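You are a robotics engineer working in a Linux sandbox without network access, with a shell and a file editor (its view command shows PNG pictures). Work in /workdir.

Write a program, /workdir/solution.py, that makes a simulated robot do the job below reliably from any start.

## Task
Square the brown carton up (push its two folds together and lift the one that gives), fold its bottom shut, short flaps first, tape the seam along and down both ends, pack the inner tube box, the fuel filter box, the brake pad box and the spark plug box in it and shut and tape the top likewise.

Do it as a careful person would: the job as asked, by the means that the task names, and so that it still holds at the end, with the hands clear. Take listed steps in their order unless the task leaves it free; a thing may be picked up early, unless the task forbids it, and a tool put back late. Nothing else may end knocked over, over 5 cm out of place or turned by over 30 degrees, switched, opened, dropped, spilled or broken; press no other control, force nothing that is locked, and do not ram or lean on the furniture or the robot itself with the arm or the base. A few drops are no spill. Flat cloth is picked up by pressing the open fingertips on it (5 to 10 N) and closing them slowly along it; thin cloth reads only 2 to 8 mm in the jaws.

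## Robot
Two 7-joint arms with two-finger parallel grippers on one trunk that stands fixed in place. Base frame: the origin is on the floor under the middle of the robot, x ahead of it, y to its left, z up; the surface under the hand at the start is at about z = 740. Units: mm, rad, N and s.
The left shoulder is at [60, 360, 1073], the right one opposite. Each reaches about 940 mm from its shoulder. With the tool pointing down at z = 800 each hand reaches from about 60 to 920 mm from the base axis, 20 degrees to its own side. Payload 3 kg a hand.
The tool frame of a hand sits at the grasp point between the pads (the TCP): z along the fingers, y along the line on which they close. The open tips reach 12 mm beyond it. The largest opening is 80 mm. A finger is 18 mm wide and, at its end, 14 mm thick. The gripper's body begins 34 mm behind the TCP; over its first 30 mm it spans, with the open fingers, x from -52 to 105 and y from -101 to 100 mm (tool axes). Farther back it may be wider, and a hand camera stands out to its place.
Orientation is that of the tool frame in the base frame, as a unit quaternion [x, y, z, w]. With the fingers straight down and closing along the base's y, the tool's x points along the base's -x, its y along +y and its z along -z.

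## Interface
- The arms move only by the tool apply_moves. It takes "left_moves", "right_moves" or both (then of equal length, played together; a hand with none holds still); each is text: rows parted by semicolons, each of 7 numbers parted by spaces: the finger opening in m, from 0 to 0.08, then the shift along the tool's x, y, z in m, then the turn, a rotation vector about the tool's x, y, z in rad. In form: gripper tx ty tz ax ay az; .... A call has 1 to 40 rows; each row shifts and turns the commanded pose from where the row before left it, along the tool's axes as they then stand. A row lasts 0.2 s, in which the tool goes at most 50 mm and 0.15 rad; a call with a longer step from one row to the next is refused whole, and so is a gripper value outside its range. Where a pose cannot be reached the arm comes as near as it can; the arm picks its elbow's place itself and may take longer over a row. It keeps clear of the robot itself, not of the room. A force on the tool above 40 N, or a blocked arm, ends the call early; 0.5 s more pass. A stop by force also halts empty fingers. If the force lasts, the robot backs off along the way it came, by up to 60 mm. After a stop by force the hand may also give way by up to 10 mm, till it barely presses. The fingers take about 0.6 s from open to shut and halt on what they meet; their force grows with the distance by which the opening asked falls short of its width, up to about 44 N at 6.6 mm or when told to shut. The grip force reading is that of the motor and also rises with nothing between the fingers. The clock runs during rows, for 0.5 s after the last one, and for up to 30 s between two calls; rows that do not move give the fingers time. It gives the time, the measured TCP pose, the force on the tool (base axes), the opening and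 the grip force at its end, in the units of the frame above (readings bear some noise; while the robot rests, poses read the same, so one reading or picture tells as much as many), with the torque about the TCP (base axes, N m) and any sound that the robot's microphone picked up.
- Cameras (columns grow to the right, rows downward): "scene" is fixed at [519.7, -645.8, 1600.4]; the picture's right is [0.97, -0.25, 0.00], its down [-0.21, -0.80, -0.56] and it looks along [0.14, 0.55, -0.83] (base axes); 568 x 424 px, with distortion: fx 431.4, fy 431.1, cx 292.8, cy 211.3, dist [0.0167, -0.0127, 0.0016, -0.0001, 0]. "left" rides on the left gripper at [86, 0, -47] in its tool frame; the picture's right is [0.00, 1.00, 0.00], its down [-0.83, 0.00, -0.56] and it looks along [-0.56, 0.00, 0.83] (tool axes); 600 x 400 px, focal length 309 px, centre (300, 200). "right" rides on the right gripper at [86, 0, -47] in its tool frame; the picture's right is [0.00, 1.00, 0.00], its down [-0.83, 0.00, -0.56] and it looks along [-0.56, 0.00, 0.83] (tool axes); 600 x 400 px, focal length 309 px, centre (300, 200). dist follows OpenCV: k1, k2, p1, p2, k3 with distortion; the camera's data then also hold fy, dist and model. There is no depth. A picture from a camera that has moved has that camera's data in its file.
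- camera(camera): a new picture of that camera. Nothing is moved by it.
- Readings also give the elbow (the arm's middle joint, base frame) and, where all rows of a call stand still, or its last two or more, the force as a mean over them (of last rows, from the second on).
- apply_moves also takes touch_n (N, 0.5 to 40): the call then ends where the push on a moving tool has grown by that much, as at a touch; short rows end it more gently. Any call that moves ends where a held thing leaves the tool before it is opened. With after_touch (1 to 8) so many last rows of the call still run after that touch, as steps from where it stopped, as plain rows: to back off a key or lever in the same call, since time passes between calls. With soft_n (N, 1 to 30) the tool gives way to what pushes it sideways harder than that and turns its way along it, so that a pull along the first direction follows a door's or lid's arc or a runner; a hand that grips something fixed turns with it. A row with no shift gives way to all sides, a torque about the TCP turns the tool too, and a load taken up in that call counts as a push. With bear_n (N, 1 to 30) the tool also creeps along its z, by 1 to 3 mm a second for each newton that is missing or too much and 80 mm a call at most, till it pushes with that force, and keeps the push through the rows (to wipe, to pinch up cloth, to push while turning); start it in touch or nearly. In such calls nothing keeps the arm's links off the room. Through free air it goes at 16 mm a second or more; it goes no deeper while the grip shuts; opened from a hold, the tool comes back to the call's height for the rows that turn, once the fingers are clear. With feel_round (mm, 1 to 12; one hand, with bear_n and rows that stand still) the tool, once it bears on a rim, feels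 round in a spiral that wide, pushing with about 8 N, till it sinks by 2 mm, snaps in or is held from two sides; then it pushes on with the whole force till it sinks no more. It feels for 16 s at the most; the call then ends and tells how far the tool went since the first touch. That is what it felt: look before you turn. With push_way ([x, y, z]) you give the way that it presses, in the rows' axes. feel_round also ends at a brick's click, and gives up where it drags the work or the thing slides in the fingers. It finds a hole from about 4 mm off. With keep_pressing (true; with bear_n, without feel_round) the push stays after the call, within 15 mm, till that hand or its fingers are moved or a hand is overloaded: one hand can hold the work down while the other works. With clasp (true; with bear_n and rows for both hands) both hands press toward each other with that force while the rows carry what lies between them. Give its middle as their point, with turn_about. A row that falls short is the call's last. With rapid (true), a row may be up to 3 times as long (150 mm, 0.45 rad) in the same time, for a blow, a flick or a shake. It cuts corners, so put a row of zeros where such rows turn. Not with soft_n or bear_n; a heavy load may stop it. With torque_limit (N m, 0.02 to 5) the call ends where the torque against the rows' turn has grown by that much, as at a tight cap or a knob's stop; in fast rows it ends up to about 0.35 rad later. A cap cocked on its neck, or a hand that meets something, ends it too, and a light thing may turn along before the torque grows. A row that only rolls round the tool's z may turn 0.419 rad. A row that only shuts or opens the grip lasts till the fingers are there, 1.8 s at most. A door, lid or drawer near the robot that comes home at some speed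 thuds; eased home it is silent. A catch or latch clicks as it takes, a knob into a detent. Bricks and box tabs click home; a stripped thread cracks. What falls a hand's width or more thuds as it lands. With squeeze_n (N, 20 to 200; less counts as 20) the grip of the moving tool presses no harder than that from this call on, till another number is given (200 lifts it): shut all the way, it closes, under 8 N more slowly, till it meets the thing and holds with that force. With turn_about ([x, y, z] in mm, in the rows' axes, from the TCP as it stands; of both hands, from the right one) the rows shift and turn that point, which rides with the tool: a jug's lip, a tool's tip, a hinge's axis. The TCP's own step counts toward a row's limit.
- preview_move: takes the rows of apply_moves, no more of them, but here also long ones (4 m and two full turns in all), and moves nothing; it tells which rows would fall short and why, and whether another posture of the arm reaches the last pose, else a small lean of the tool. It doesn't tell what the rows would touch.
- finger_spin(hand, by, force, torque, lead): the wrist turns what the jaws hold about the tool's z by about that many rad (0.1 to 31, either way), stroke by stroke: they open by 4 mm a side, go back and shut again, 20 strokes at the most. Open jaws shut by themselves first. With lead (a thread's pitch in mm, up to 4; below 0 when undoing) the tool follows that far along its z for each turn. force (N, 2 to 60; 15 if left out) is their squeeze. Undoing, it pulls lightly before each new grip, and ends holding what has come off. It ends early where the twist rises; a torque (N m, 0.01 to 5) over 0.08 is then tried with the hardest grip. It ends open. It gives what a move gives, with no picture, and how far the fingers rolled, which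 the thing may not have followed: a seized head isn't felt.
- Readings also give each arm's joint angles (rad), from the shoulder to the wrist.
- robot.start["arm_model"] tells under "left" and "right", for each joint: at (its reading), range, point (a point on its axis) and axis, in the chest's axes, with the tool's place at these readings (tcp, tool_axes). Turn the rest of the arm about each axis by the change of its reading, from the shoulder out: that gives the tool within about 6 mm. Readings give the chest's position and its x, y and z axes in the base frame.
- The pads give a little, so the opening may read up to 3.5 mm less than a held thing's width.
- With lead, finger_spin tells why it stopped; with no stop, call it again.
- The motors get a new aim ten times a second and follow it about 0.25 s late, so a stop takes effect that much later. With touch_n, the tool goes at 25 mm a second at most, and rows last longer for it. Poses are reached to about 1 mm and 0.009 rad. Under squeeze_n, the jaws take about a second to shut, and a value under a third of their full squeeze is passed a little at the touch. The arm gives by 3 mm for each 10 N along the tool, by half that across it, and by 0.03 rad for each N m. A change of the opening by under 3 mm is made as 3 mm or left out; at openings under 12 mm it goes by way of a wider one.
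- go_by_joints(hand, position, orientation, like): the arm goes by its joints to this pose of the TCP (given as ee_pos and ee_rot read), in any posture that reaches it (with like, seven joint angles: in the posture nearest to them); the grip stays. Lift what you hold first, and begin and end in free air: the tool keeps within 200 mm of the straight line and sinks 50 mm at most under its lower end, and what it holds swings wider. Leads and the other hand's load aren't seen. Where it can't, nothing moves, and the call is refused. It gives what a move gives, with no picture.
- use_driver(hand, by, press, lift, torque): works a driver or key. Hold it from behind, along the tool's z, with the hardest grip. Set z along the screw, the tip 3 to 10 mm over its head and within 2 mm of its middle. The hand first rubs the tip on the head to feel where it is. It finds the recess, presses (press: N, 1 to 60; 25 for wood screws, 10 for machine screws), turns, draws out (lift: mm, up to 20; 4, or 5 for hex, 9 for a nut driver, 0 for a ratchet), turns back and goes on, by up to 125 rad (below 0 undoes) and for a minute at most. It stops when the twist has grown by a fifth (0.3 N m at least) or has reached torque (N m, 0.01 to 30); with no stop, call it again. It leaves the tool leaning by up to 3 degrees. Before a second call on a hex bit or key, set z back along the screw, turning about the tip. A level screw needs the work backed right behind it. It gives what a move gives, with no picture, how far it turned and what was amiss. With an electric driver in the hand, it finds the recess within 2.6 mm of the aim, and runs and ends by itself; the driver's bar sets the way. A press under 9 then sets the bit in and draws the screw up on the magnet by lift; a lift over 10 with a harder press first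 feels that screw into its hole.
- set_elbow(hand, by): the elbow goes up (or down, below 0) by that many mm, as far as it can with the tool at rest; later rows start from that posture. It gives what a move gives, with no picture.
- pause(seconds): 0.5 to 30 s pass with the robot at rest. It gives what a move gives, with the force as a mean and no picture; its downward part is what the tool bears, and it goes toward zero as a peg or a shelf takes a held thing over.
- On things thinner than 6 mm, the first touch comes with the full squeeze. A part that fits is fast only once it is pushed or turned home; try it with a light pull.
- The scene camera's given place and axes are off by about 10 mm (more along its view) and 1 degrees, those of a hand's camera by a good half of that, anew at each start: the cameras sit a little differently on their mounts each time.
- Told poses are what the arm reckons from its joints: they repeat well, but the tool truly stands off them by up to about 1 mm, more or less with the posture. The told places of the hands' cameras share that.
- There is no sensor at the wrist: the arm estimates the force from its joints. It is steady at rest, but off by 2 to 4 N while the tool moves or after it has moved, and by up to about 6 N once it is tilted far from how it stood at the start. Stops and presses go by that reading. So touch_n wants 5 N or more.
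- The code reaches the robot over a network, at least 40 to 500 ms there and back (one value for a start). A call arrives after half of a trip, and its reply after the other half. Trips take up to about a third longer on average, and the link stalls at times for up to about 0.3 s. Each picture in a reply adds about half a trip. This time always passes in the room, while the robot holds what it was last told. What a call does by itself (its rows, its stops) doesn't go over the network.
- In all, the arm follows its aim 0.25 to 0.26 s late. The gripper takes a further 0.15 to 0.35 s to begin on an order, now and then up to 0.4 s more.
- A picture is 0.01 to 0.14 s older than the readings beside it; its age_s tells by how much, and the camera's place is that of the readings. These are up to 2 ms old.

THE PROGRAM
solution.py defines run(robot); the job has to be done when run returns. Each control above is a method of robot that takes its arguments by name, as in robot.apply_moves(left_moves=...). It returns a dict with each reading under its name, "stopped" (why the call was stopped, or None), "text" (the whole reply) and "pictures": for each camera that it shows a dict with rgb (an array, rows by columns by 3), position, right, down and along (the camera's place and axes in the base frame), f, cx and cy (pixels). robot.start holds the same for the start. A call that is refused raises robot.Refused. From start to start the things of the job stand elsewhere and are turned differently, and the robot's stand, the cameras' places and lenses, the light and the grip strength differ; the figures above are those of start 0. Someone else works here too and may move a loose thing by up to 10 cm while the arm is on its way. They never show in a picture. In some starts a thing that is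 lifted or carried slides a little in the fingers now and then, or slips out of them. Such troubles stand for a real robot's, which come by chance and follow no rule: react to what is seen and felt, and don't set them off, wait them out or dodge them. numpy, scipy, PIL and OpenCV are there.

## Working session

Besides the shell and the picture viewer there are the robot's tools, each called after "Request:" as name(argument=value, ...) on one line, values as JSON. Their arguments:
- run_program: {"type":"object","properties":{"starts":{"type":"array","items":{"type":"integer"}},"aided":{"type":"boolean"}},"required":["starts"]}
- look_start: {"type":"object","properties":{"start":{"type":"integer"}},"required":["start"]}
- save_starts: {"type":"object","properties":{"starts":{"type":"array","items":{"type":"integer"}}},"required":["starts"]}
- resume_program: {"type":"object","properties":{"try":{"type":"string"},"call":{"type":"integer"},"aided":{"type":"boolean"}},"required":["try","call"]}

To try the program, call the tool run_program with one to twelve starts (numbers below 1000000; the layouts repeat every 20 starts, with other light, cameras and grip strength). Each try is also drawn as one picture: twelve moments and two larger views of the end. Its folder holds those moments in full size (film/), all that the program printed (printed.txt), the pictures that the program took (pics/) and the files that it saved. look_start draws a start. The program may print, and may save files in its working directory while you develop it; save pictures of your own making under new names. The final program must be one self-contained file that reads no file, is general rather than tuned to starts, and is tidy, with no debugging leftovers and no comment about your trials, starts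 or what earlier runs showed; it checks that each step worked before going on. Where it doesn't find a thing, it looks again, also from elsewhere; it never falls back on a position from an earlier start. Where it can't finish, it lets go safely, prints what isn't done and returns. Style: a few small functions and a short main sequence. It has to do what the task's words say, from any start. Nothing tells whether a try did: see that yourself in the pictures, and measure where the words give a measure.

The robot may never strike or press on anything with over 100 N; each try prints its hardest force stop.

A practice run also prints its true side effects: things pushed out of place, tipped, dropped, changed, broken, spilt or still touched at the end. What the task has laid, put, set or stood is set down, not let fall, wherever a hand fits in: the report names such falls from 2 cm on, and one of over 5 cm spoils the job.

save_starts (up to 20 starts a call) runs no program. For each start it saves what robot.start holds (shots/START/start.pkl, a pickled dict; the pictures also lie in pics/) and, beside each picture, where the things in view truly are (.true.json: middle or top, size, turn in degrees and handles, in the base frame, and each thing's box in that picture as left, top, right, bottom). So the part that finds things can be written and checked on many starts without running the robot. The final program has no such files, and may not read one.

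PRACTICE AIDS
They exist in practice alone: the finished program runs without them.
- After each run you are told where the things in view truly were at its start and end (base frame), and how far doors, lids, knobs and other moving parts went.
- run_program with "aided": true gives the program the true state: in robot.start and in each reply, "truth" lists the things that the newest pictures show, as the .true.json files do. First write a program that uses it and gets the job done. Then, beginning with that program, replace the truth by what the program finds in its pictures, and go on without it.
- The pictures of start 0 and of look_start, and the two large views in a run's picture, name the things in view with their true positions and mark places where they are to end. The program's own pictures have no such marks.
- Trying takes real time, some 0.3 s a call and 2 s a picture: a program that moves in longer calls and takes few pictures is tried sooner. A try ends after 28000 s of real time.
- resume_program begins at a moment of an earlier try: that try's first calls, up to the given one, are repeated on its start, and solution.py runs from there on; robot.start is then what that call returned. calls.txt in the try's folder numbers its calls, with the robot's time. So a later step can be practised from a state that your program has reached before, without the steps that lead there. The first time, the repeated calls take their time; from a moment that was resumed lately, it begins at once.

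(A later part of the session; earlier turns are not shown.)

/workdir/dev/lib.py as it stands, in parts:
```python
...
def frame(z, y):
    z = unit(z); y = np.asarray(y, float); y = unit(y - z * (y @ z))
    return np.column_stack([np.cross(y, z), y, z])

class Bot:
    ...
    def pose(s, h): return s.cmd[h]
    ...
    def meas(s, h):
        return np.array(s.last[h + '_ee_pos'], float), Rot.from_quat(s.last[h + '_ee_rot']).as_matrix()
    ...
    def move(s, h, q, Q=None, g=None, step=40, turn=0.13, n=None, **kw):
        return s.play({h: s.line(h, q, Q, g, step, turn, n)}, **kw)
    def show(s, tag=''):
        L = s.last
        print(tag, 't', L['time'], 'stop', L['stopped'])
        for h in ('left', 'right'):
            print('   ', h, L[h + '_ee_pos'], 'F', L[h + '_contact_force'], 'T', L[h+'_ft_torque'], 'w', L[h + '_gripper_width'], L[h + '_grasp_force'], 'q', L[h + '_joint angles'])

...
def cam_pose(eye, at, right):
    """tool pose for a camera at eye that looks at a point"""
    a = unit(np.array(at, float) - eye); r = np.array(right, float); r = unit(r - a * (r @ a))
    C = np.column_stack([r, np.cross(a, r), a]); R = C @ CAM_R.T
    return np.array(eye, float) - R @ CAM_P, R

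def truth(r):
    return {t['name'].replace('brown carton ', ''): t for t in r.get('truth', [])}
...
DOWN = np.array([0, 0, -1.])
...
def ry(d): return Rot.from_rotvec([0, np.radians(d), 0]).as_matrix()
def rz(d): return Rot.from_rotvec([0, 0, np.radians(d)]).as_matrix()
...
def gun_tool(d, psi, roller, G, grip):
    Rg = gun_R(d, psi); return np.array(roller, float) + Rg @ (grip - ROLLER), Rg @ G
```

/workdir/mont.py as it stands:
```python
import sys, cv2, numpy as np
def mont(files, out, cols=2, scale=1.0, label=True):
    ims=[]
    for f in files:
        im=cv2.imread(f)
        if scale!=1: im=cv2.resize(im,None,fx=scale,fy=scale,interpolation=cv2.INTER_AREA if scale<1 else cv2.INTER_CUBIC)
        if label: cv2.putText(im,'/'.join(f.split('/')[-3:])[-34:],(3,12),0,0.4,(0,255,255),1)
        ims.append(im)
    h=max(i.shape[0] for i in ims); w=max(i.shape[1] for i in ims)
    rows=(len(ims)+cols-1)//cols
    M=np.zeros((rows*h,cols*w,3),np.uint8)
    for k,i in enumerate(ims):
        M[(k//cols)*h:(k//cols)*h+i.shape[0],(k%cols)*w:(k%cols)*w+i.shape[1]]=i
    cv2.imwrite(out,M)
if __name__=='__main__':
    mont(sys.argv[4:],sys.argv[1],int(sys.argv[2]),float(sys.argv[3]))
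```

View /workdir/v/a.png

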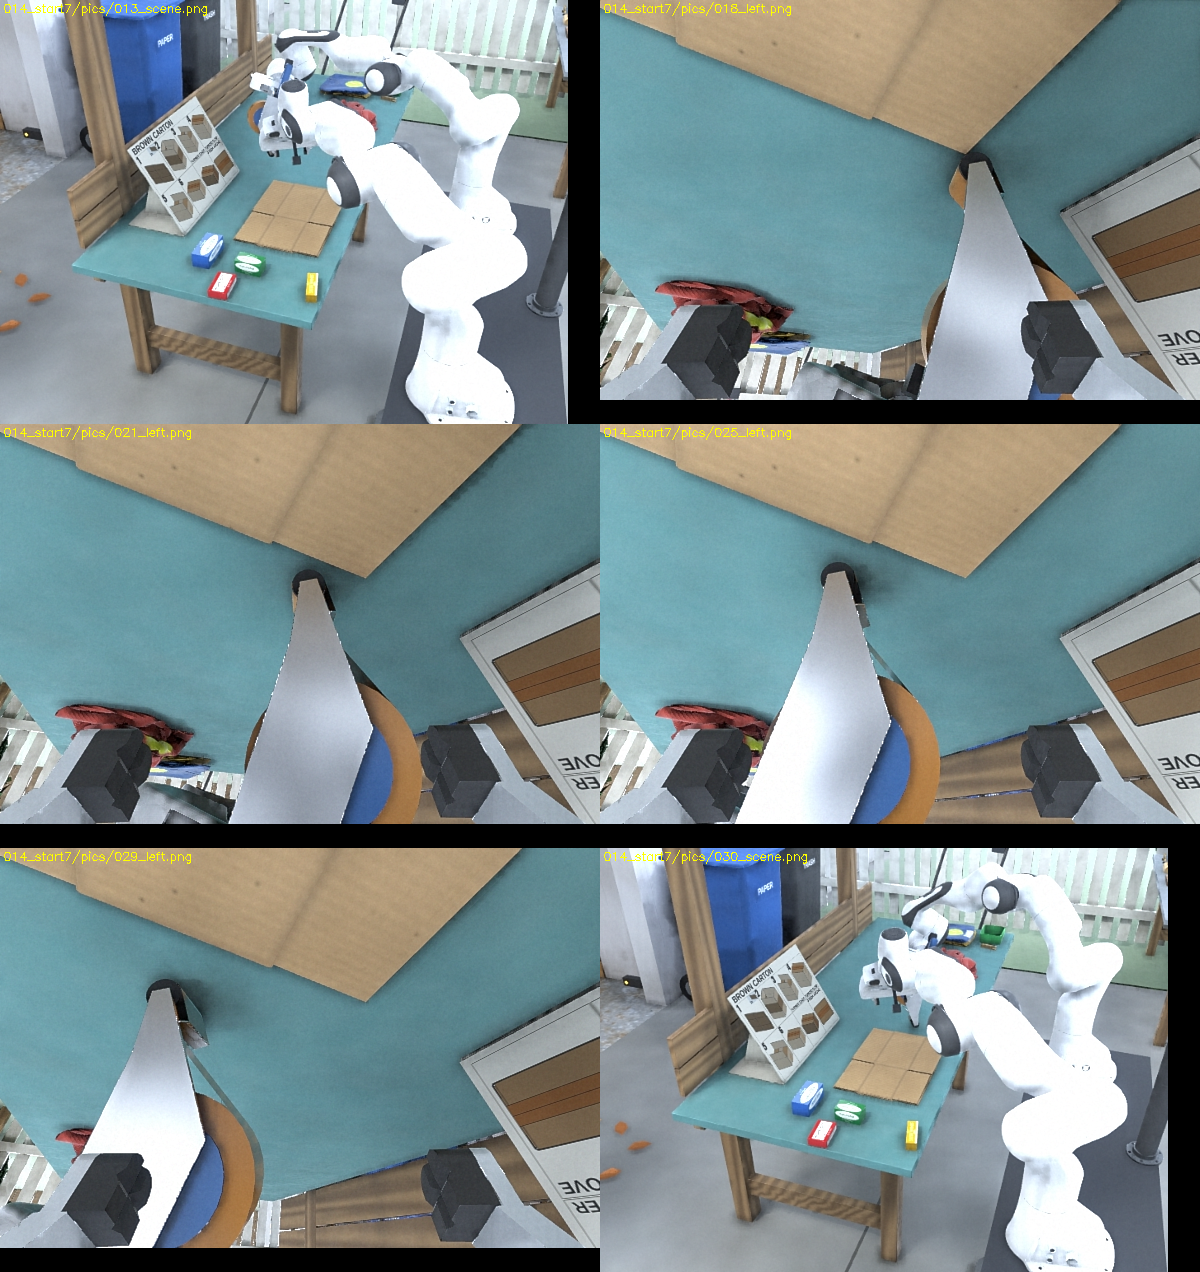

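```bash
cd /workdir && head -12 runs/014_start7/calls.txt; cat > dev/e2.py <<'EOF'
def run(robot):
    b = Bot(robot); b.grip['right'] = 0
    GR = ry(-18.5) @ frame(DOWN, [0, 1, 0]); grip = np.array([-42, -17, -2.])
    def G(tag):
        L = b.last; T = truth(L); g = T.get('blue tape gun', {}); p, R = b.meas('right')
        rel = np.round(GR @ R.T @ (np.array(g['centre']) - p) + grip, 1) if g else None
        print(tag, (L['stopped'] or '')[:60], 'F', L['right_contact_force'], 'T', L['right_ft_torque'], 'w', L['right_gripper_width'], L['right_grasp_force'], rel, g.get('foot_top_z'), T.get('brown carton', {}).get('centre'), [l for l in L['text'].split('\n') if 'sound' in l or 'heard' in l], [k for k in T if 'tape' in k and 'gun' not in k])
    d = rz(200)[:, 0]; S = np.array([680, -240, 0])
    b.move('left', [620, -30, 900], frame(DOWN, [-1, 0, 0]), g=30)
    b.move('left', [620, -30, 770]); b.move('left', [620, -30, 750], step=3, touch_n=10); b.show('pin')
    b.move('right', *gun_tool(d, 20, S + [0, 0, 840], GR, grip)); b.show('turned'); G('turned')
    robot.camera(camera='right'); robot.camera(camera='scene')
    b.move('right', *gun_tool(d, 20, S + [0, 0, 775], GR, grip)); b.move('right', None, n=3); G('near')
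    b.move('right', *gun_tool(d, 20, S + [0, 0, 750], GR, grip), step=3, touch_n=10); G('touch'); b.show()
    robot.camera(camera='right')
    p, R = b.pose('right')
    for k in range(1, 7):
        b.move('right', p + d * 25 * k + [0, 0, -2], step=8); G('pull %d' % k)
        if k % 3 == 0: robot.camera(camera='right')
    robot.camera(camera='scene')
    b.move('right', b.pose('right')[0] + [0, 0, 15], step=3); G('up')
    b.move('right', b.pose('right')[0] + [0, 0, 15], step=3); G('up')
    robot.camera(camera='scene')
EOF
cat dev/lib.py dev/e2.py > solution.py
```

```text
1 2.7 s apply_moves
2 4.6 s apply_moves
3 7.4 s apply_moves
4 10.7 s apply_moves
5 14.6 s apply_moves
6 17.2 s apply_moves
7 20.0 s apply_moves
8 21.2 s apply_moves
9 21.4 s camera
10 21.8 s camera
11 23.2 s apply_moves
12 24.5 s apply_moves
```

Request:
resume_program(try="014_start7", call=4, aided=true)

```text
start 7: the program ran to its end; ended at 42 s after 22 calls; force stops 0; side effects: pc carton left is still touched; pc gun is still touched; picture: runs/015_start7/film.png
truly, at the start (base frame, mm): brown carton middle [570.0, -105.0, 742.0], turned -90.0 degrees; inner tube box middle [735.0, 93.0, 762.0], turned 92.0 degrees; brown carton inside top [520.0, -105.0, 818.0], turned -90.0 degrees; fuel filter box middle [600.0, 110.0, 760.0], turned -1.0 degrees; brake pad box middle [640.0, 206.0, 751.0], turned -86.0 degrees; spark plug box middle [414.0, 139.0, 753.0], turned 104.0 degrees; brown carton back top flap middle [664.0, -255.0, 751.0], turned to 0.0 degrees (shut 90.0, open 0.0); brown carton back wall middle [570.0, -255.0, 751.0], turned to 178.0 degrees (shut 90.0, open 0.0); brown carton front top flap middle [664.0, -105.0, 742.0], turned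 to 0.0 degrees (shut 90.0, open 0.0); brown carton left top flap middle [660.0, -75.0, 748.0], turned to 0.0 degrees (shut 90.0, open 0.0); brown carton left wall middle [570.0, -75.0, 748.0], turned to 2.0 degrees (shut 90.0, open 0.0); brown carton back bottom flap middle [476.0, -255.0, 751.0], turned to 0.0 degrees (shut 90.0, open 0.0); brown carton front bottom flap middle [476.0, -105.0, 742.0], turned to 0.0 degrees (shut 90.0, open 0.0); brown carton left bottom flap middle [480.0, -75.0, 748.0], turned to 0.0 degrees (shut 90.0, open 0.0); leaflet middle [939.0, -180.0, 873.0], turned -90.0 degrees; blue tape gun middle [594.0, -486.0, 769.0], turned 10.0 degrees
truly, at the end (base frame, mm): brown carton middle [571.0, -106.0, 742.0], turned -90.0 degrees; inner tube box middle [735.0, 93.0, 762.0], turned 92.0 degrees; brown carton inside top [521.0, -105.0, 818.0], turned -90.0 degrees; fuel filter box middle [600.0, 110.0, 760.0], turned -1.0 degrees; brake pad box middle [640.0, 206.0, 751.0], turned -86.0 degrees; spark plug box middle [414.0, 139.0, 753.0], turned 104.0 degrees; brown carton left top flap middle [661.0, -76.0, 748.0], turned to 0.3 degrees (shut 90.0, open 0.0); brown carton left wall middle [571.0, -75.0, 748.0], turned to 2.0 degrees (shut 90.0, open 0.0); blue tape gun middle [540.0, -291.0, 943.0], turned 17.0 degrees; brown carton front top flap middle [664.0, -106.0, 742.0], turned to 0.0 degrees (shut 90.0, open 0.0); brown carton left bottom flap middle [481.0, -75.0, 748.0], turned to 0.0 degrees (shut 90.0, open 0.0); brown carton front bottom flap middle [477.0, -105.0, 742.0], turned to 0.0 degrees (shut 90.0, open 0.0); brown carton back top flap middle [664.0, -256.0, 751.0], turned to 0.5 degrees (shut 90.0, open 0.0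); brown carton back wall middle [570.0, -255.0, 751.0], turned to 178.0 degrees (shut 90.0, open 0.0); brown carton back bottom flap middle [476.0, -255.0, 751.0], turned to 0.0 degrees (shut 90.0, open 0.0); leaflet middle [939.0, -180.0, 873.0], turned -90.0 degrees
truly, parts that move: brown carton back top flap turns from 90 (shut) to 0 (open) degrees: 0 at the start, 0 to 0.5 on the way, 0.5 at the end; brown carton back wall turns from 90 (shut) to 0 (open) degrees: 178 at the start, 178 to 178 on the way, 178 at the end; brown carton front top flap turns from 90 (shut) to 0 (open) degrees: 0 at the start, 0 to 0 on the way, 0 at the end; brown carton left top flap turns from 90 (shut) to 0 (open) degrees: 0 at the start, 0 to 0.3 on the way, 0.3 at the end; brown carton left wall turns from 90 (shut) to 0 (open) degrees: 2 at the start, 2 to 2 on the way, 2 at the end; brown carton back bottom flap turns from 90 (shut) to 0 (open) degrees: 0 at the start, 0 to 0 on the way, 0 at the end; brown carton front bottom flap turns from 90 (shut) to 0 (open) degrees: 0 at the start, 0 to 0 on the way, 0 at the end; brown carton left bottom flap turns from 90 (shut) to 0 (open) degrees: 0 at the start, 0 to 0 on the way, 0 at the end
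es on the row's line, as far along as the tool got
    left [620.3, -28.2, 761.0] F [0.6, 2.6, 0.8] T [-0.09, 0.04, -0.02] w 29.7 0.1 q [0.892, 0.888, -0.323, 1.613, 0.387, 0.702, 1.955]
    right [555.6, -510.0, 1016.6] F [-0.5, 0.7, -3.4] T [-0.07, 0.35, -0.05] w 22.0 21.1 q [-0.152, -0.026, -0.141, 2.248, -0.005, 0.92, -0.463]
turned t 21.9 stop None
    left [620.3, -28.2, 761.0] F [0.1, 2.1, 0.9] T [-0.11, -0.02, 0.02] w 29.7 0.0 q [0.892, 0.888, -0.323, 1.614, 0.387, 0.702, 1.955]
    right [649.6, -248.7, 1025.4] F [-2.9, -0.1, -1.8] T [-0.22, -0.11, -0.24] w 22.0 21.2 q [-0.157, 0.482, 0.023, 1.751, 1.098, 1.653, 0.454]
turned  F [-2.9, -0.1, -1.8] T [-0.22, -0.11, -0.24] w 22.0 21.2 [ 2.1 -0.3  1.1] [824.0, 1156.0] [571.0, -105.0, 742.0] [] []
near  F [-2.5, -0.5, -1.3] T [-0.32, 0.05, -0.14] w 22.0 21.3 [ 2.3 -0.5  1.2] [759.0, 1091.0] [571.0, -105.0, 742.0] [] []
touch stopped in row 7 (right hand): the force on the tool changed F [-1.6, 0.6, 0.3] T [-0.44, -0.05, -0.05] w 22.0 20.9 [1.8 0.3 0.9] [748.0, 1081.0] [571.0, -105.0, 742.0] [] []
 t 27.5 stop stopped in row 7 (right hand): the force on the tool changed by as much as was asked; the commanded pose now lies on the row's line, as far along as the tool got
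    left [620.3, -28.2, 761.1] F [-0.2, 1.9, 0.9] T [-0.1, -0.04, 0.0] w 29.7 0.2 q [0.892, 0.888, -0.323, 1.614, 0.387, 0.702, 1.955]
    right [651.3, -248.2, 949.9] F [-1.6, 0.6, 0.3] T [-0.44, -0.05, -0.05] w 22.0 20.9 q [-0.155, 0.611, 0.03, 1.738, 1.093, 1.593, 0.356]
pull 1  F [-2.4, -0.2, 4.9] T [0.19, -0.38, -0.22] w 22.0 20.9 [1.8 0.2 0.6] [748.0, 1081.0] [571.0, -105.0, 742.0] [] []
pull 2  F [-0.8, -0.9, 4.2] T [0.13, -0.26, -0.08] w 22.0 20.8 [1.8 0.3 1.1] [749.0, 1081.0] [571.0, -105.0, 742.0] [] []
pull 3  F [-1.5, -1.1, 5.9] T [-0.06, -0.41, -0.22] w 22.0 20.9 [ 1.7 -0.3  0.5] [749.0, 1081.0] [571.0, -106.0, 742.0] [] []
pull 4  F [-2.1, -0.5, 6.1] T [-0.09, -0.33, -0.18] w 22.0 21.3 [1.8 0.5 0.6] [749.0, 1081.0] [571.0, -106.0, 742.0] [] []
pull 5  F [-0.7, 0.6, 4.9] T [-0.1, -0.33, -0.12] w 22.0 21.3 [1.8 0.3 0.3] [749.0, 1081.0] [571.0, -106.0, 742.0] [] []
pull 6  F [-1.3, -0.3, 6.2] T [0.0, -0.46, -0.15] w 22.0 21.0 [ 2.4 -0.4  1.1] [748.0, 1081.0] [571.0, -106.0, 742.0] [] []
up  F [-2.0, 0.4, -1.3] T [-0.43, 0.01, -0.19] w 22.0 20.9 [ 1.4 -0.2  0.3] [762.0, 1095.0] [571.0, -105.0, 742.0] [] []
up  F [-3.0, -0.4, -1.1] T [-0.33, -0.02, -0.28] w 22.0 21.1 [ 2.2 -0.6  0.9] [777.0, 1109.0] [571.0, -106.0, 742.0] [] []
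```

```bash
cd /workdir && ls runs/015_start7/pics/*.png | xargs -n1 basename | tr '\n' ' '; python3 mont.py v/a.png 2 1.0 $(ls runs/015_start7/pics/*.png | tail -6)
```

```text
012_right.png 013_scene.png 017_right.png 022_right.png 027_right.png 029_scene.png 032_scene.png 
```

View /workdir/v/a.png

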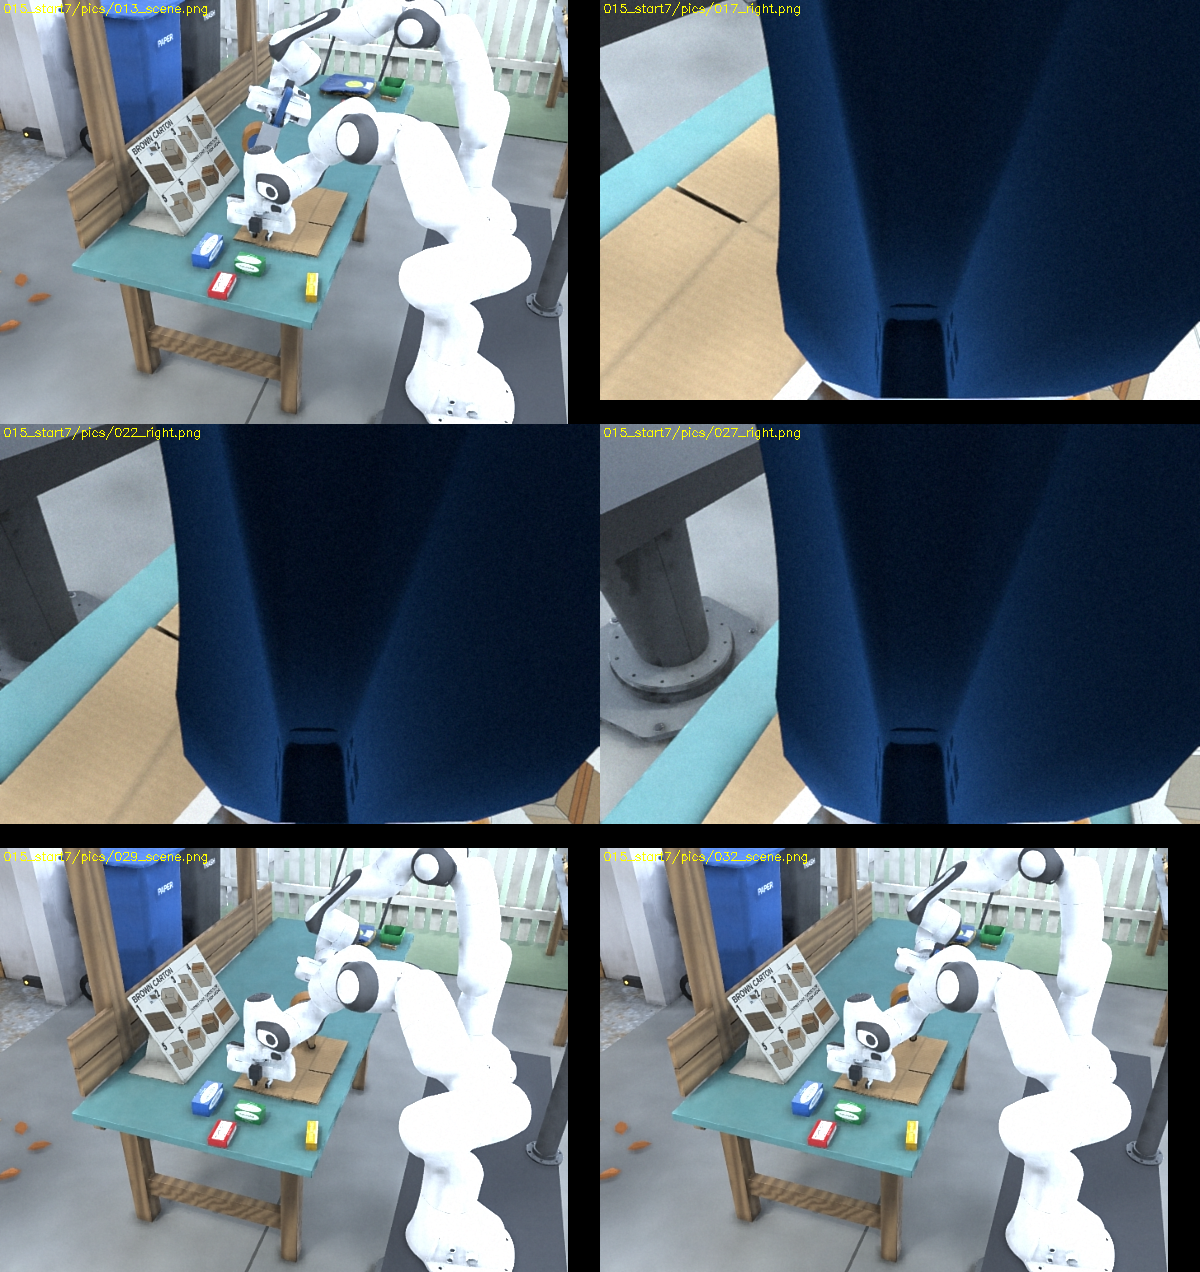

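```bash
cd /workdir && tail -3 runs/015_start7/calls.txt; cat > dev/e2.py <<'EOF'
def run(robot):
    b = Bot(robot); b.grip['right'] = 0
    b.move('left', b.pose('left')[0] + [0, 0, 120], g=80)
    p, R = cam_pose([620, -100, 900], [580, -290, 760], [1, 0.2, 0])
    b.move('left', [600, -100, 950], frame(DOWN, [0, 1, 0]))
    b.move('left', p, R); b.show('left')
    robot.camera(camera='left')
    p, R = cam_pose([600, -170, 840], [540, -290, 790], [1, -0.3, 0])
    b.move('left', p, R); b.show('left')
    robot.camera(camera='left')
EOF
cat dev/lib.py dev/e2.py > solution.py
```

```text
24 40.2 s apply_moves
25 42.0 s apply_moves
26 42.2 s camera
```

Request:
resume_program(try="015_start7", call=25)

```text
start 7: the program ran to its end; ended at 54 s after 6 calls; force stops 0; side effects: pc gun is still touched; picture: runs/016_start7/film.png
truly, at the start (base frame, mm): brown carton middle [570.0, -105.0, 742.0], turned -90.0 degrees; inner tube box middle [735.0, 93.0, 762.0], turned 92.0 degrees; brown carton inside top [520.0, -105.0, 818.0], turned -90.0 degrees; fuel filter box middle [600.0, 110.0, 760.0], turned -1.0 degrees; brake pad box middle [640.0, 206.0, 751.0], turned -86.0 degrees; spark plug box middle [414.0, 139.0, 753.0], turned 104.0 degrees; brown carton back top flap middle [664.0, -255.0, 751.0], turned to 0.0 degrees (shut 90.0, open 0.0); brown carton back wall middle [570.0, -255.0, 751.0], turned to 178.0 degrees (shut 90.0, open 0.0); brown carton front top flap middle [664.0, -105.0, 742.0], turned to 0.0 degrees (shut 90.0, open 0.0); brown carton left top flap middle [660.0, -75.0, 748.0], turned to 0.0 degrees (shut 90.0, open 0.0); brown carton left wall middle [570.0, -75.0, 748.0], turned to 2.0 degrees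 (shut 90.0, open 0.0); brown carton back bottom flap middle [476.0, -255.0, 751.0], turned to 0.0 degrees (shut 90.0, open 0.0); brown carton front bottom flap middle [476.0, -105.0, 742.0], turned to 0.0 degrees (shut 90.0, open 0.0); brown carton left bottom flap middle [480.0, -75.0, 748.0], turned to 0.0 degrees (shut 90.0, open 0.0); leaflet middle [939.0, -180.0, 873.0], turned -90.0 degrees; blue tape gun middle [594.0, -486.0, 769.0], turned 10.0 degrees
truly, at the end (base frame, mm): brown carton middle [571.0, -106.0, 742.0], turned -90.0 degrees; inner tube box middle [735.0, 93.0, 762.0], turned 92.0 degrees; brown carton inside top [521.0, -105.0, 818.0], turned -90.0 degrees; fuel filter box middle [600.0, 110.0, 760.0], turned -1.0 degrees; brake pad box middle [640.0, 206.0, 751.0], turned -86.0 degrees; spark plug box middle [414.0, 139.0, 753.0], turned 104.0 degrees; blue tape gun middle [542.0, -306.0, 941.0], turned -27.0 degrees; brown carton back wall middle [570.0, -255.0, 751.0], turned to 178.0 degrees (shut 90.0, open 0.0); brown carton back bottom flap middle [476.0, -255.0, 751.0], turned to 0.0 degrees (shut 90.0, open 0.0); brown carton back top flap middle [664.0, -256.0, 751.0], turned to 0.5 degrees (shut 90.0, open 0.0); brown carton front bottom flap middle [477.0, -105.0, 742.0], turned to 0.0 degrees (shut 90.0, open 0.0); brown carton left wall middle [571.0, -75.0, 748.0], turned to 2.0 degrees (shut 90.0, open 0.0); brown carton front top flap middle [664.0, -106.0, 742.0], turned to 0.0 degrees (shut 90.0, open 0.0); brown carton left bottom flap middle [481.0, -75.0, 748.0], turned to 0.0 degrees (shut 90.0, open 0.0); brown carton left top flap middle [661.0, -76.0, 748.0], turned to 0.3 degrees (shut 90.0, open 0.0); leaflet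 middle [939.0, -180.0, 873.0], turned -90.0 degrees
truly, parts that move: brown carton back top flap turns from 90 (shut) to 0 (open) degrees: 0 at the start, 0 to 0.5 on the way, 0.5 at the end; brown carton back wall turns from 90 (shut) to 0 (open) degrees: 178 at the start, 178 to 178 on the way, 178 at the end; brown carton front top flap turns from 90 (shut) to 0 (open) degrees: 0 at the start, 0 to 0 on the way, 0 at the end; brown carton left top flap turns from 90 (shut) to 0 (open) degrees: 0 at the start, 0 to 0.3 on the way, 0.3 at the end; brown carton left wall turns from 90 (shut) to 0 (open) degrees: 2 at the start, 2 to 2 on the way, 2 at the end; brown carton back bottom flap turns from 90 (shut) to 0 (open) degrees: 0 at the start, 0 to 0 on the way, 0 at the end; brown carton front bottom flap turns from 90 (shut) to 0 (open) degrees: 0 at the start, 0 to 0 on the way, 0 at the end; brown carton left bottom flap turns from 90 (shut) to 0 (open) degrees: 0 at the start, 0 to 0 on the way, 0 at the end
left t 51.3 stop None
    left [610.5, -197.8, 883.5] F [0.7, 3.6, 1.7] T [-0.17, -0.11, 0.2] w 80.1 0.0 q [0.483, 1.002, 0.384, 1.103, 0.079, 1.03, -0.955]
    right [510.0, -298.9, 978.6] F [-2.2, -0.6, -1.0] T [-0.28, 0.0, -0.22] w 22.0 20.4 q [-0.23, 0.244, -0.037, 2.225, 1.0, 1.63, 0.197]
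left t 53.3 stop None
    left [559.6, -257.8, 851.2] F [4.3, 10.2, -0.8] T [-0.63, 0.18, 0.19] w 80.1 0.1 q [0.433, 1.096, 0.567, 1.178, 0.168, 0.829, -1.415]
    right [510.4, -301.5, 979.4] F [-3.4, -3.9, -0.2] T [-0.41, 0.04, -0.34] w 23.4 21.4 q [-0.232, 0.241, -0.04, 2.225, 1.0, 1.627, 0.202]
```

```bash
cd /workdir && python3 mont.py v/a.png 2 1.3 $(ls runs/016_start7/pics/*.png | tail -2)
```

```text
(no output)
```

View /workdir/v/a.png

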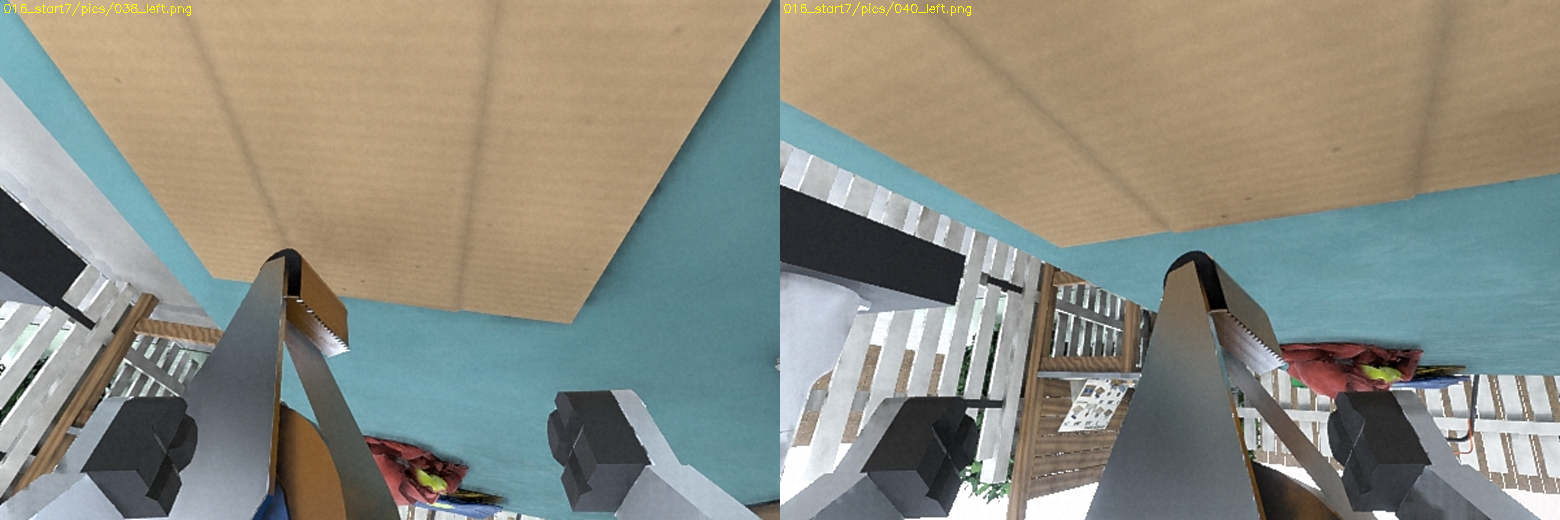

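```bash
cd /workdir && cat >> dev/lib.py <<'EOF'
def sounds(L): return [l for l in L['text'].split('\n') if 'sound' in l or 'heard' in l or 'microphone' in l]
EOF
cat > dev/e2.py <<'EOF'
def run(robot):
    b = Bot(robot); b.grip['right'] = 0
    GR = ry(-18.5) @ frame(DOWN, [0, 1, 0]); grip = np.array([-42, -17, -2.])
    def G(tag):
        L = b.last; T = truth(L); g = T.get('blue tape gun', {}); p, R = b.meas('right')
        rel = np.round(GR @ R.T @ (np.array(g['centre']) - p) + grip, 1) if g else None
        print(tag, (L['stopped'] or '')[:20], 'F', L['right_contact_force'], 'w', L['right_gripper_width'], rel, T.get('brown carton', {}).get('centre'), sounds(L))
    d = rz(200)[:, 0]; S = np.array([620, -240, 0])
    p, R = cam_pose([600, -20, 880], [590, -250, 770], [1, 0, 0])
    b.move('left', p, R)
    for psi, pre in ((20, 3), (50, 2), (-15, 2), (-40, 2)):
        S = np.array([620, -240, 0]) if psi > 0 else np.array([530, -260, 0])
        b.move('right', *gun_tool(d, psi, S + [0, 0, 800], GR, grip)); G('turned %d' % psi)
        b.move('right', *gun_tool(d, psi, S + [0, 0, 772], GR, grip)); b.move('right', None, n=3); G('near')
        b.move('right', *gun_tool(d, psi, S + [0, 0, 750], GR, grip), step=3, touch_n=8); G('touch')
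        p, R = b.pose('right')
        b.move('right', p + [0, 0, -pre], n=6); G('press')
        if psi == 20: b.move('right', p + [0, 0, -6], n=6); G('press'); pre = 6
        for k in range(1, 3):
            b.move('right', p + d * 20 * k + [0, 0, -pre], step=5); G('pull %d' % k)
        b.move('right', b.pose('right')[0] + [0, 0, 20], step=3); G('up')
        robot.camera(camera='left')
EOF
cat dev/lib.py dev/e2.py > solution.py
```

```text
(no output)
```

Request:
resume_program(try="014_start7", call=4, aided=true)

```text
start 7: the program ran to its end; ended at 73 s after 38 calls; force stops 0; side effects: pc gun is still touched; picture: runs/017_start7/film.png
truly, at the start (base frame, mm): brown carton middle [570.0, -105.0, 742.0], turned -90.0 degrees; inner tube box middle [735.0, 93.0, 762.0], turned 92.0 degrees; brown carton inside top [520.0, -105.0, 818.0], turned -90.0 degrees; fuel filter box middle [600.0, 110.0, 760.0], turned -1.0 degrees; brake pad box middle [640.0, 206.0, 751.0], turned -86.0 degrees; spark plug box middle [414.0, 139.0, 753.0], turned 104.0 degrees; brown carton back top flap middle [664.0, -255.0, 751.0], turned to 0.0 degrees (shut 90.0, open 0.0); brown carton back wall middle [570.0, -255.0, 751.0], turned to 178.0 degrees (shut 90.0, open 0.0); brown carton front top flap middle [664.0, -105.0, 742.0], turned to 0.0 degrees (shut 90.0, open 0.0); brown carton left top flap middle [660.0, -75.0, 748.0], turned to 0.0 degrees (shut 90.0, open 0.0); brown carton left wall middle [570.0, -75.0, 748.0], turned to 2.0 degrees (shut 90.0, open 0.0); brown carton back bottom flap middle [476.0, -255.0, 751.0], turned to 0.0 degrees (shut 90.0, open 0.0); brown carton front bottom flap middle [476.0, -105.0,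 742.0], turned to 0.0 degrees (shut 90.0, open 0.0); brown carton left bottom flap middle [480.0, -75.0, 748.0], turned to 0.0 degrees (shut 90.0, open 0.0); leaflet middle [939.0, -180.0, 873.0], turned -90.0 degrees; blue tape gun middle [594.0, -486.0, 769.0], turned 10.0 degrees
truly, at the end (base frame, mm): brown carton middle [569.0, -106.0, 742.0], turned -90.0 degrees; inner tube box middle [735.0, 93.0, 762.0], turned 92.0 degrees; brown carton inside top [519.0, -106.0, 818.0], turned -90.0 degrees; fuel filter box middle [600.0, 110.0, 760.0], turned -1.0 degrees; brake pad box middle [640.0, 206.0, 751.0], turned -86.0 degrees; spark plug box middle [414.0, 139.0, 753.0], turned 104.0 degrees; blue tape gun middle [615.0, -230.0, 858.0], turned -158.0 degrees; brown carton left wall middle [569.0, -76.0, 748.0], turned to 2.0 degrees (shut 90.0, open 0.0); brown carton left top flap middle [659.0, -77.0, 748.0], turned to 0.0 degrees (shut 90.0, open 0.0); brown carton front top flap middle [662.0, -107.0, 742.0], turned to 0.0 degrees (shut 90.0, open 0.0); brown carton back top flap middle [661.0, -257.0, 751.0], turned to 0.0 degrees (shut 90.0, open 0.0); brown carton back wall middle [568.0, -256.0, 751.0], turned to 178.0 degrees (shut 90.0, open 0.0); brown carton left bottom flap middle [479.0, -75.0, 748.0], turned to 0.0 degrees (shut 90.0, open 0.0); brown carton front bottom flap middle [475.0, -105.0, 742.0], turned to 0.0 degrees (shut 90.0, open 0.0); brown carton back bottom flap middle [474.0, -255.0, 751.0], turned to 0.4 degrees (shut 90.0, open 0.0); leaflet middle [939.0, -180.0, 873.0], turned -90.0 degrees
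truly, parts that move: brown carton back top flap turns from 90 (shut) to 0 (open) degrees: 0 at the start, 0 to 0 on the way, 0 at the end; brown carton back wall turns from 90 (shut) to 0 (open) degrees: 178 at the start, 178 to 178 on the way, 178 at the end; brown carton front top flap turns from 90 (shut) to 0 (open) degrees: 0 at the start, 0 to 0 on the way, 0 at the end; brown carton left top flap turns from 90 (shut) to 0 (open) degrees: 0 at the start, 0 to 0 on the way, 0 at the end; brown carton left wall turns from 90 (shut) to 0 (open) degrees: 2 at the start, 2 to 2 on the way, 2 at the end; brown carton back bottom flap turns from 90 (shut) to 0 (open) degrees: 0 at the start, 0 to 0.4 on the way, 0.4 at the end; brown carton front bottom flap turns from 90 (shut) to 0 (open) degrees: 0 at the start, 0 to 0 on the way, 0 at the end; brown carton left bottom flap turns from 90 (shut) to 0 (open) degrees: 0 at the start, 0 to 0 on the way, 0 at the end
turned 20  F [-2.4, -2.6, -2.3] w 22.0 [1.6 0.2 0.7] [570.0, -105.0, 742.0] []
near  F [-3.1, -1.1, -1.4] w 22.0 [ 1.9 -0.7  1.3] [570.0, -105.0, 742.0] []
touch stopped in row 5 (ri F [-2.1, -2.1, -0.1] w 22.0 [ 2.4 -0.9  0.4] [570.0, -105.0, 745.0] []
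press  F [-3.2, -2.7, 7.6] w 22.0 [ 2.5 -0.3  1.4] [570.0, -105.0, 745.0] []
press  F [-3.5, -2.1, 14.7] w 22.0 [2.3 0.1 0.5] [570.0, -105.0, 745.0] []
pull 1  F [0.0, 0.3, 13.0] w 22.0 [ 1.7 -0.4  0.9] [570.0, -105.0, 745.0] []
pull 2  F [-0.3, 0.6, 12.6] w 22.0 [1.5 0.2 1.1] [570.0, -105.0, 745.0] []
up  F [-0.9, -0.7, -3.4] w 22.0 [ 1.7 -0.6  0.2] [570.0, -105.0, 742.0] []
turned 50  F [-0.5, -1.6, -0.4] w 22.0 [ 1.8 -0.3  0.8] [570.0, -105.0, 742.0] []
near  F [-2.7, -0.4, -2.2] w 22.0 [ 1.3 -0.4  1.1] [570.0, -105.0, 742.0] []
touch stopped in row 6 (ri F [-2.1, -0.9, 0.1] w 22.0 [ 1.3 -0.1  0.1] [570.0, -105.0, 745.0] []
press  F [-0.8, -0.6, 5.3] w 22.0 [1.4 0.5 1. ] [570.0, -105.0, 745.0] []
pull 1  F [0.4, -1.5, 3.5] w 22.0 [1.1 0.1 0.2] [570.0, -105.0, 745.0] []
pull 2  F [-2.6, -2.0, 3.3] w 22.0 [ 1.  -0.1  1.1] [570.0, -105.0, 745.0] []
up  F [-1.8, -0.7, -2.3] w 22.0 [ 1.  -0.   0.6] [570.0, -105.0, 742.0] []
turned -15  F [-1.0, -0.1, -1.9] w 22.0 [2.2 0.2 1.4] [570.0, -105.0, 742.0] []
near  F [-3.1, -0.3, -1.8] w 22.0 [ 2.3 -0.2  0.7] [570.0, -105.0, 742.0] []
touch stopped in row 5 (ri F [-1.2, -1.8, -1.3] w 22.0 [ 2.  -0.6  1. ] [570.0, -105.0, 745.0] []
press  F [0.2, 0.1, 7.0] w 22.0 [ 1.7 -0.2  1.1] [570.0, -105.0, 745.0] []
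pull 1  F [-1.0, 1.4, 5.6] w 22.0 [ 2.7 -0.5  0.8] [570.0, -105.0, 745.0] []
pull 2  F [-2.4, 0.6, 5.9] w 22.0 [ 1.6 -0.4  0.7] [570.0, -105.0, 745.0] []
up  F [-1.5, 0.6, -1.5] w 22.0 [ 2.  -0.5  0.7] [570.0, -105.0, 742.0] []
turned -40  F [-1.9, 0.1, -2.0] w 22.0 [2.6 0.1 0.5] [570.0, -105.0, 742.0] []
near  F [-2.6, -0.5, -2.1] w 22.0 [2.8 0.4 0.5] [570.0, -105.0, 742.0] []
touch stopped in row 5 (ri F [-1.9, 0.6, -1.4] w 22.0 [2.2 0.1 0.4] [570.0, -105.0, 744.0] []
press  F [1.0, -0.6, 4.2] w 22.0 [2.3 0.2 0.8] [570.0, -105.0, 745.0] []
pull 1  F [-1.2, 1.5, 7.9] w 22.0 [ 2.  -0.2  0.9] [569.0, -106.0, 745.0] []
pull 2  F [-1.0, 1.5, 7.9] w 22.0 [2.5 0.4 0.3] [569.0, -106.0, 745.0] []
up  F [-1.2, 0.7, -1.4] w 22.0 [2.6 0.8 1.2] [569.0, -106.0, 742.0] []
```

```bash
cd /workdir && python3 mont.py v/a.png 2 1.2 $(ls runs/017_start7/pics/*.png | tail -4)
```

```text
(no output)
```

View /workdir/v/a.png

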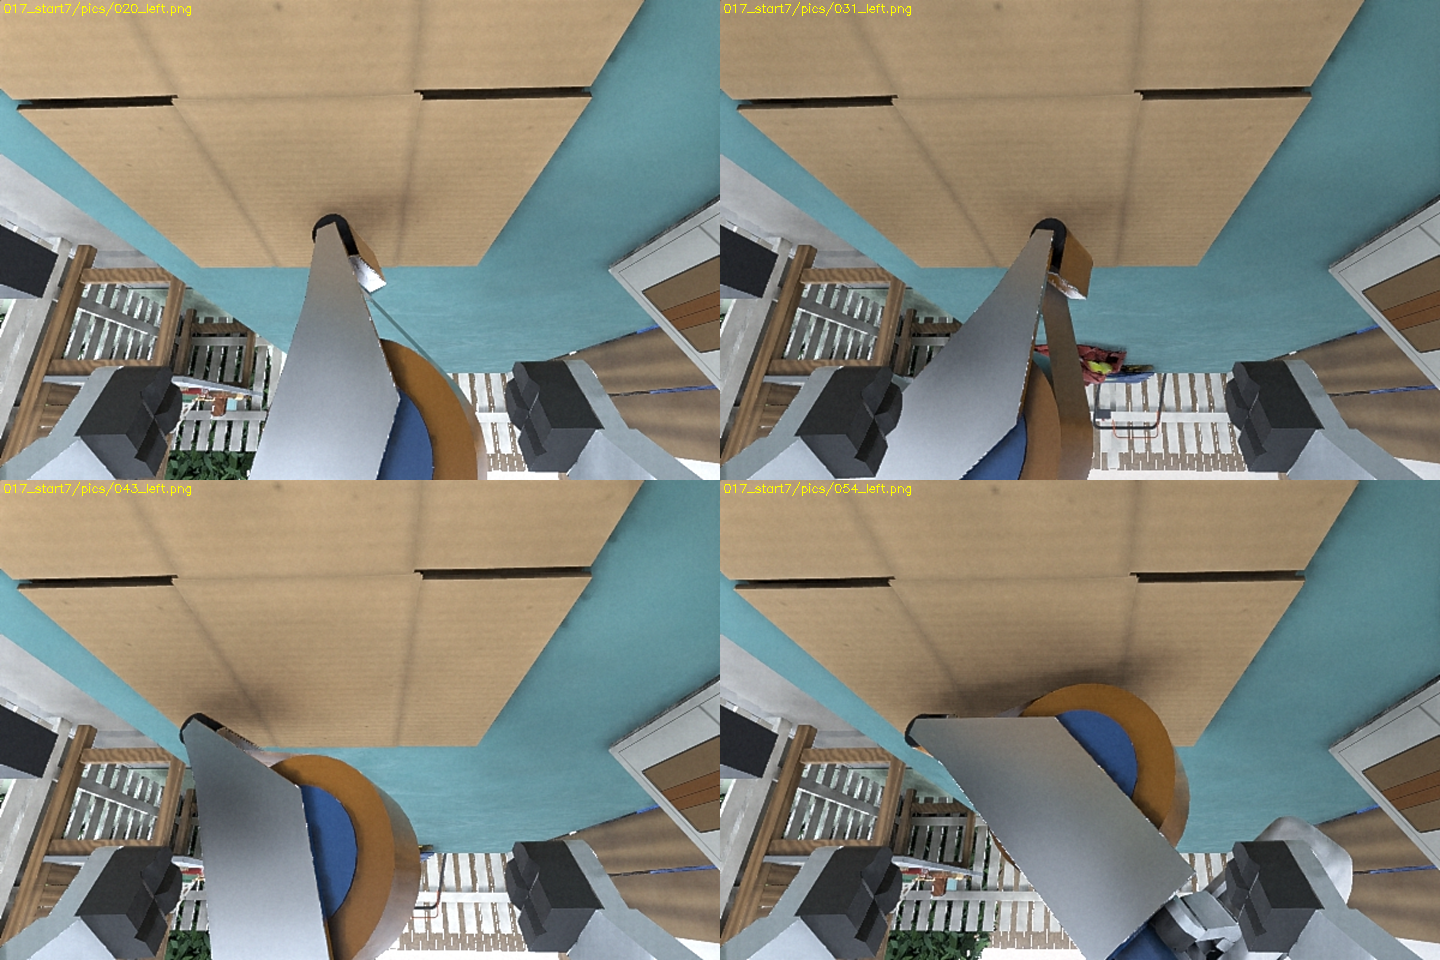

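```bash
cd /workdir && cat > dev/e2.py <<'EOF'
def run(robot):
    b = Bot(robot); b.grip['right'] = 0
    GR = ry(-18.5) @ frame(DOWN, [0, 1, 0]); grip = np.array([-42, -17, -2.])
    def G(tag):
        L = b.last; T = truth(L); g = T.get('blue tape gun', {}); p, R = b.meas('right')
        rel = np.round(GR @ R.T @ (np.array(g['centre']) - p) + grip, 1) if g else None
        print(tag, (L['stopped'] or '')[:20], 'F', L['right_contact_force'], 'w', L['right_gripper_width'], rel, T.get('brown carton', {}).get('centre'), sounds(L), L['right_joint angles'])
    d = rz(180)[:, 0]
    p, R = cam_pose([600, 160, 900], [570, -75, 770], [1, 0, 0])
    b.move('left', p, R)
    for psi, pre in ((20, 3), (-20, 3)):
        S = np.array([585, -75, 0])
        b.move('right', *gun_tool(rz(200)[:, 0], psi, [620, -200, 850], GR, grip))
        b.move('right', *gun_tool(d, psi, S + [0, 0, 800], GR, grip)); G('turned %d' % psi)
        b.move('right', *gun_tool(d, psi, S + [0, 0, 772], GR, grip)); b.move('right', None, n=3); G('near')
        b.move('right', *gun_tool(d, psi, S + [0, 0, 750], GR, grip), step=3, touch_n=8); G('touch')
        p, R = b.pose('right')
        b.move('right', p + [0, 0, -pre], n=6); G('press')
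        for k in range(1, 5):
            b.move('right', p + d * 20 * k + [0, 0, -pre], step=5); G('pull %d' % k)
        b.move('right', b.pose('right')[0] + [0, 0, 20], step=3); G('up')
        robot.camera(camera='left')
EOF
cat dev/lib.py dev/e2.py > solution.py
```

```text
(no output)
```

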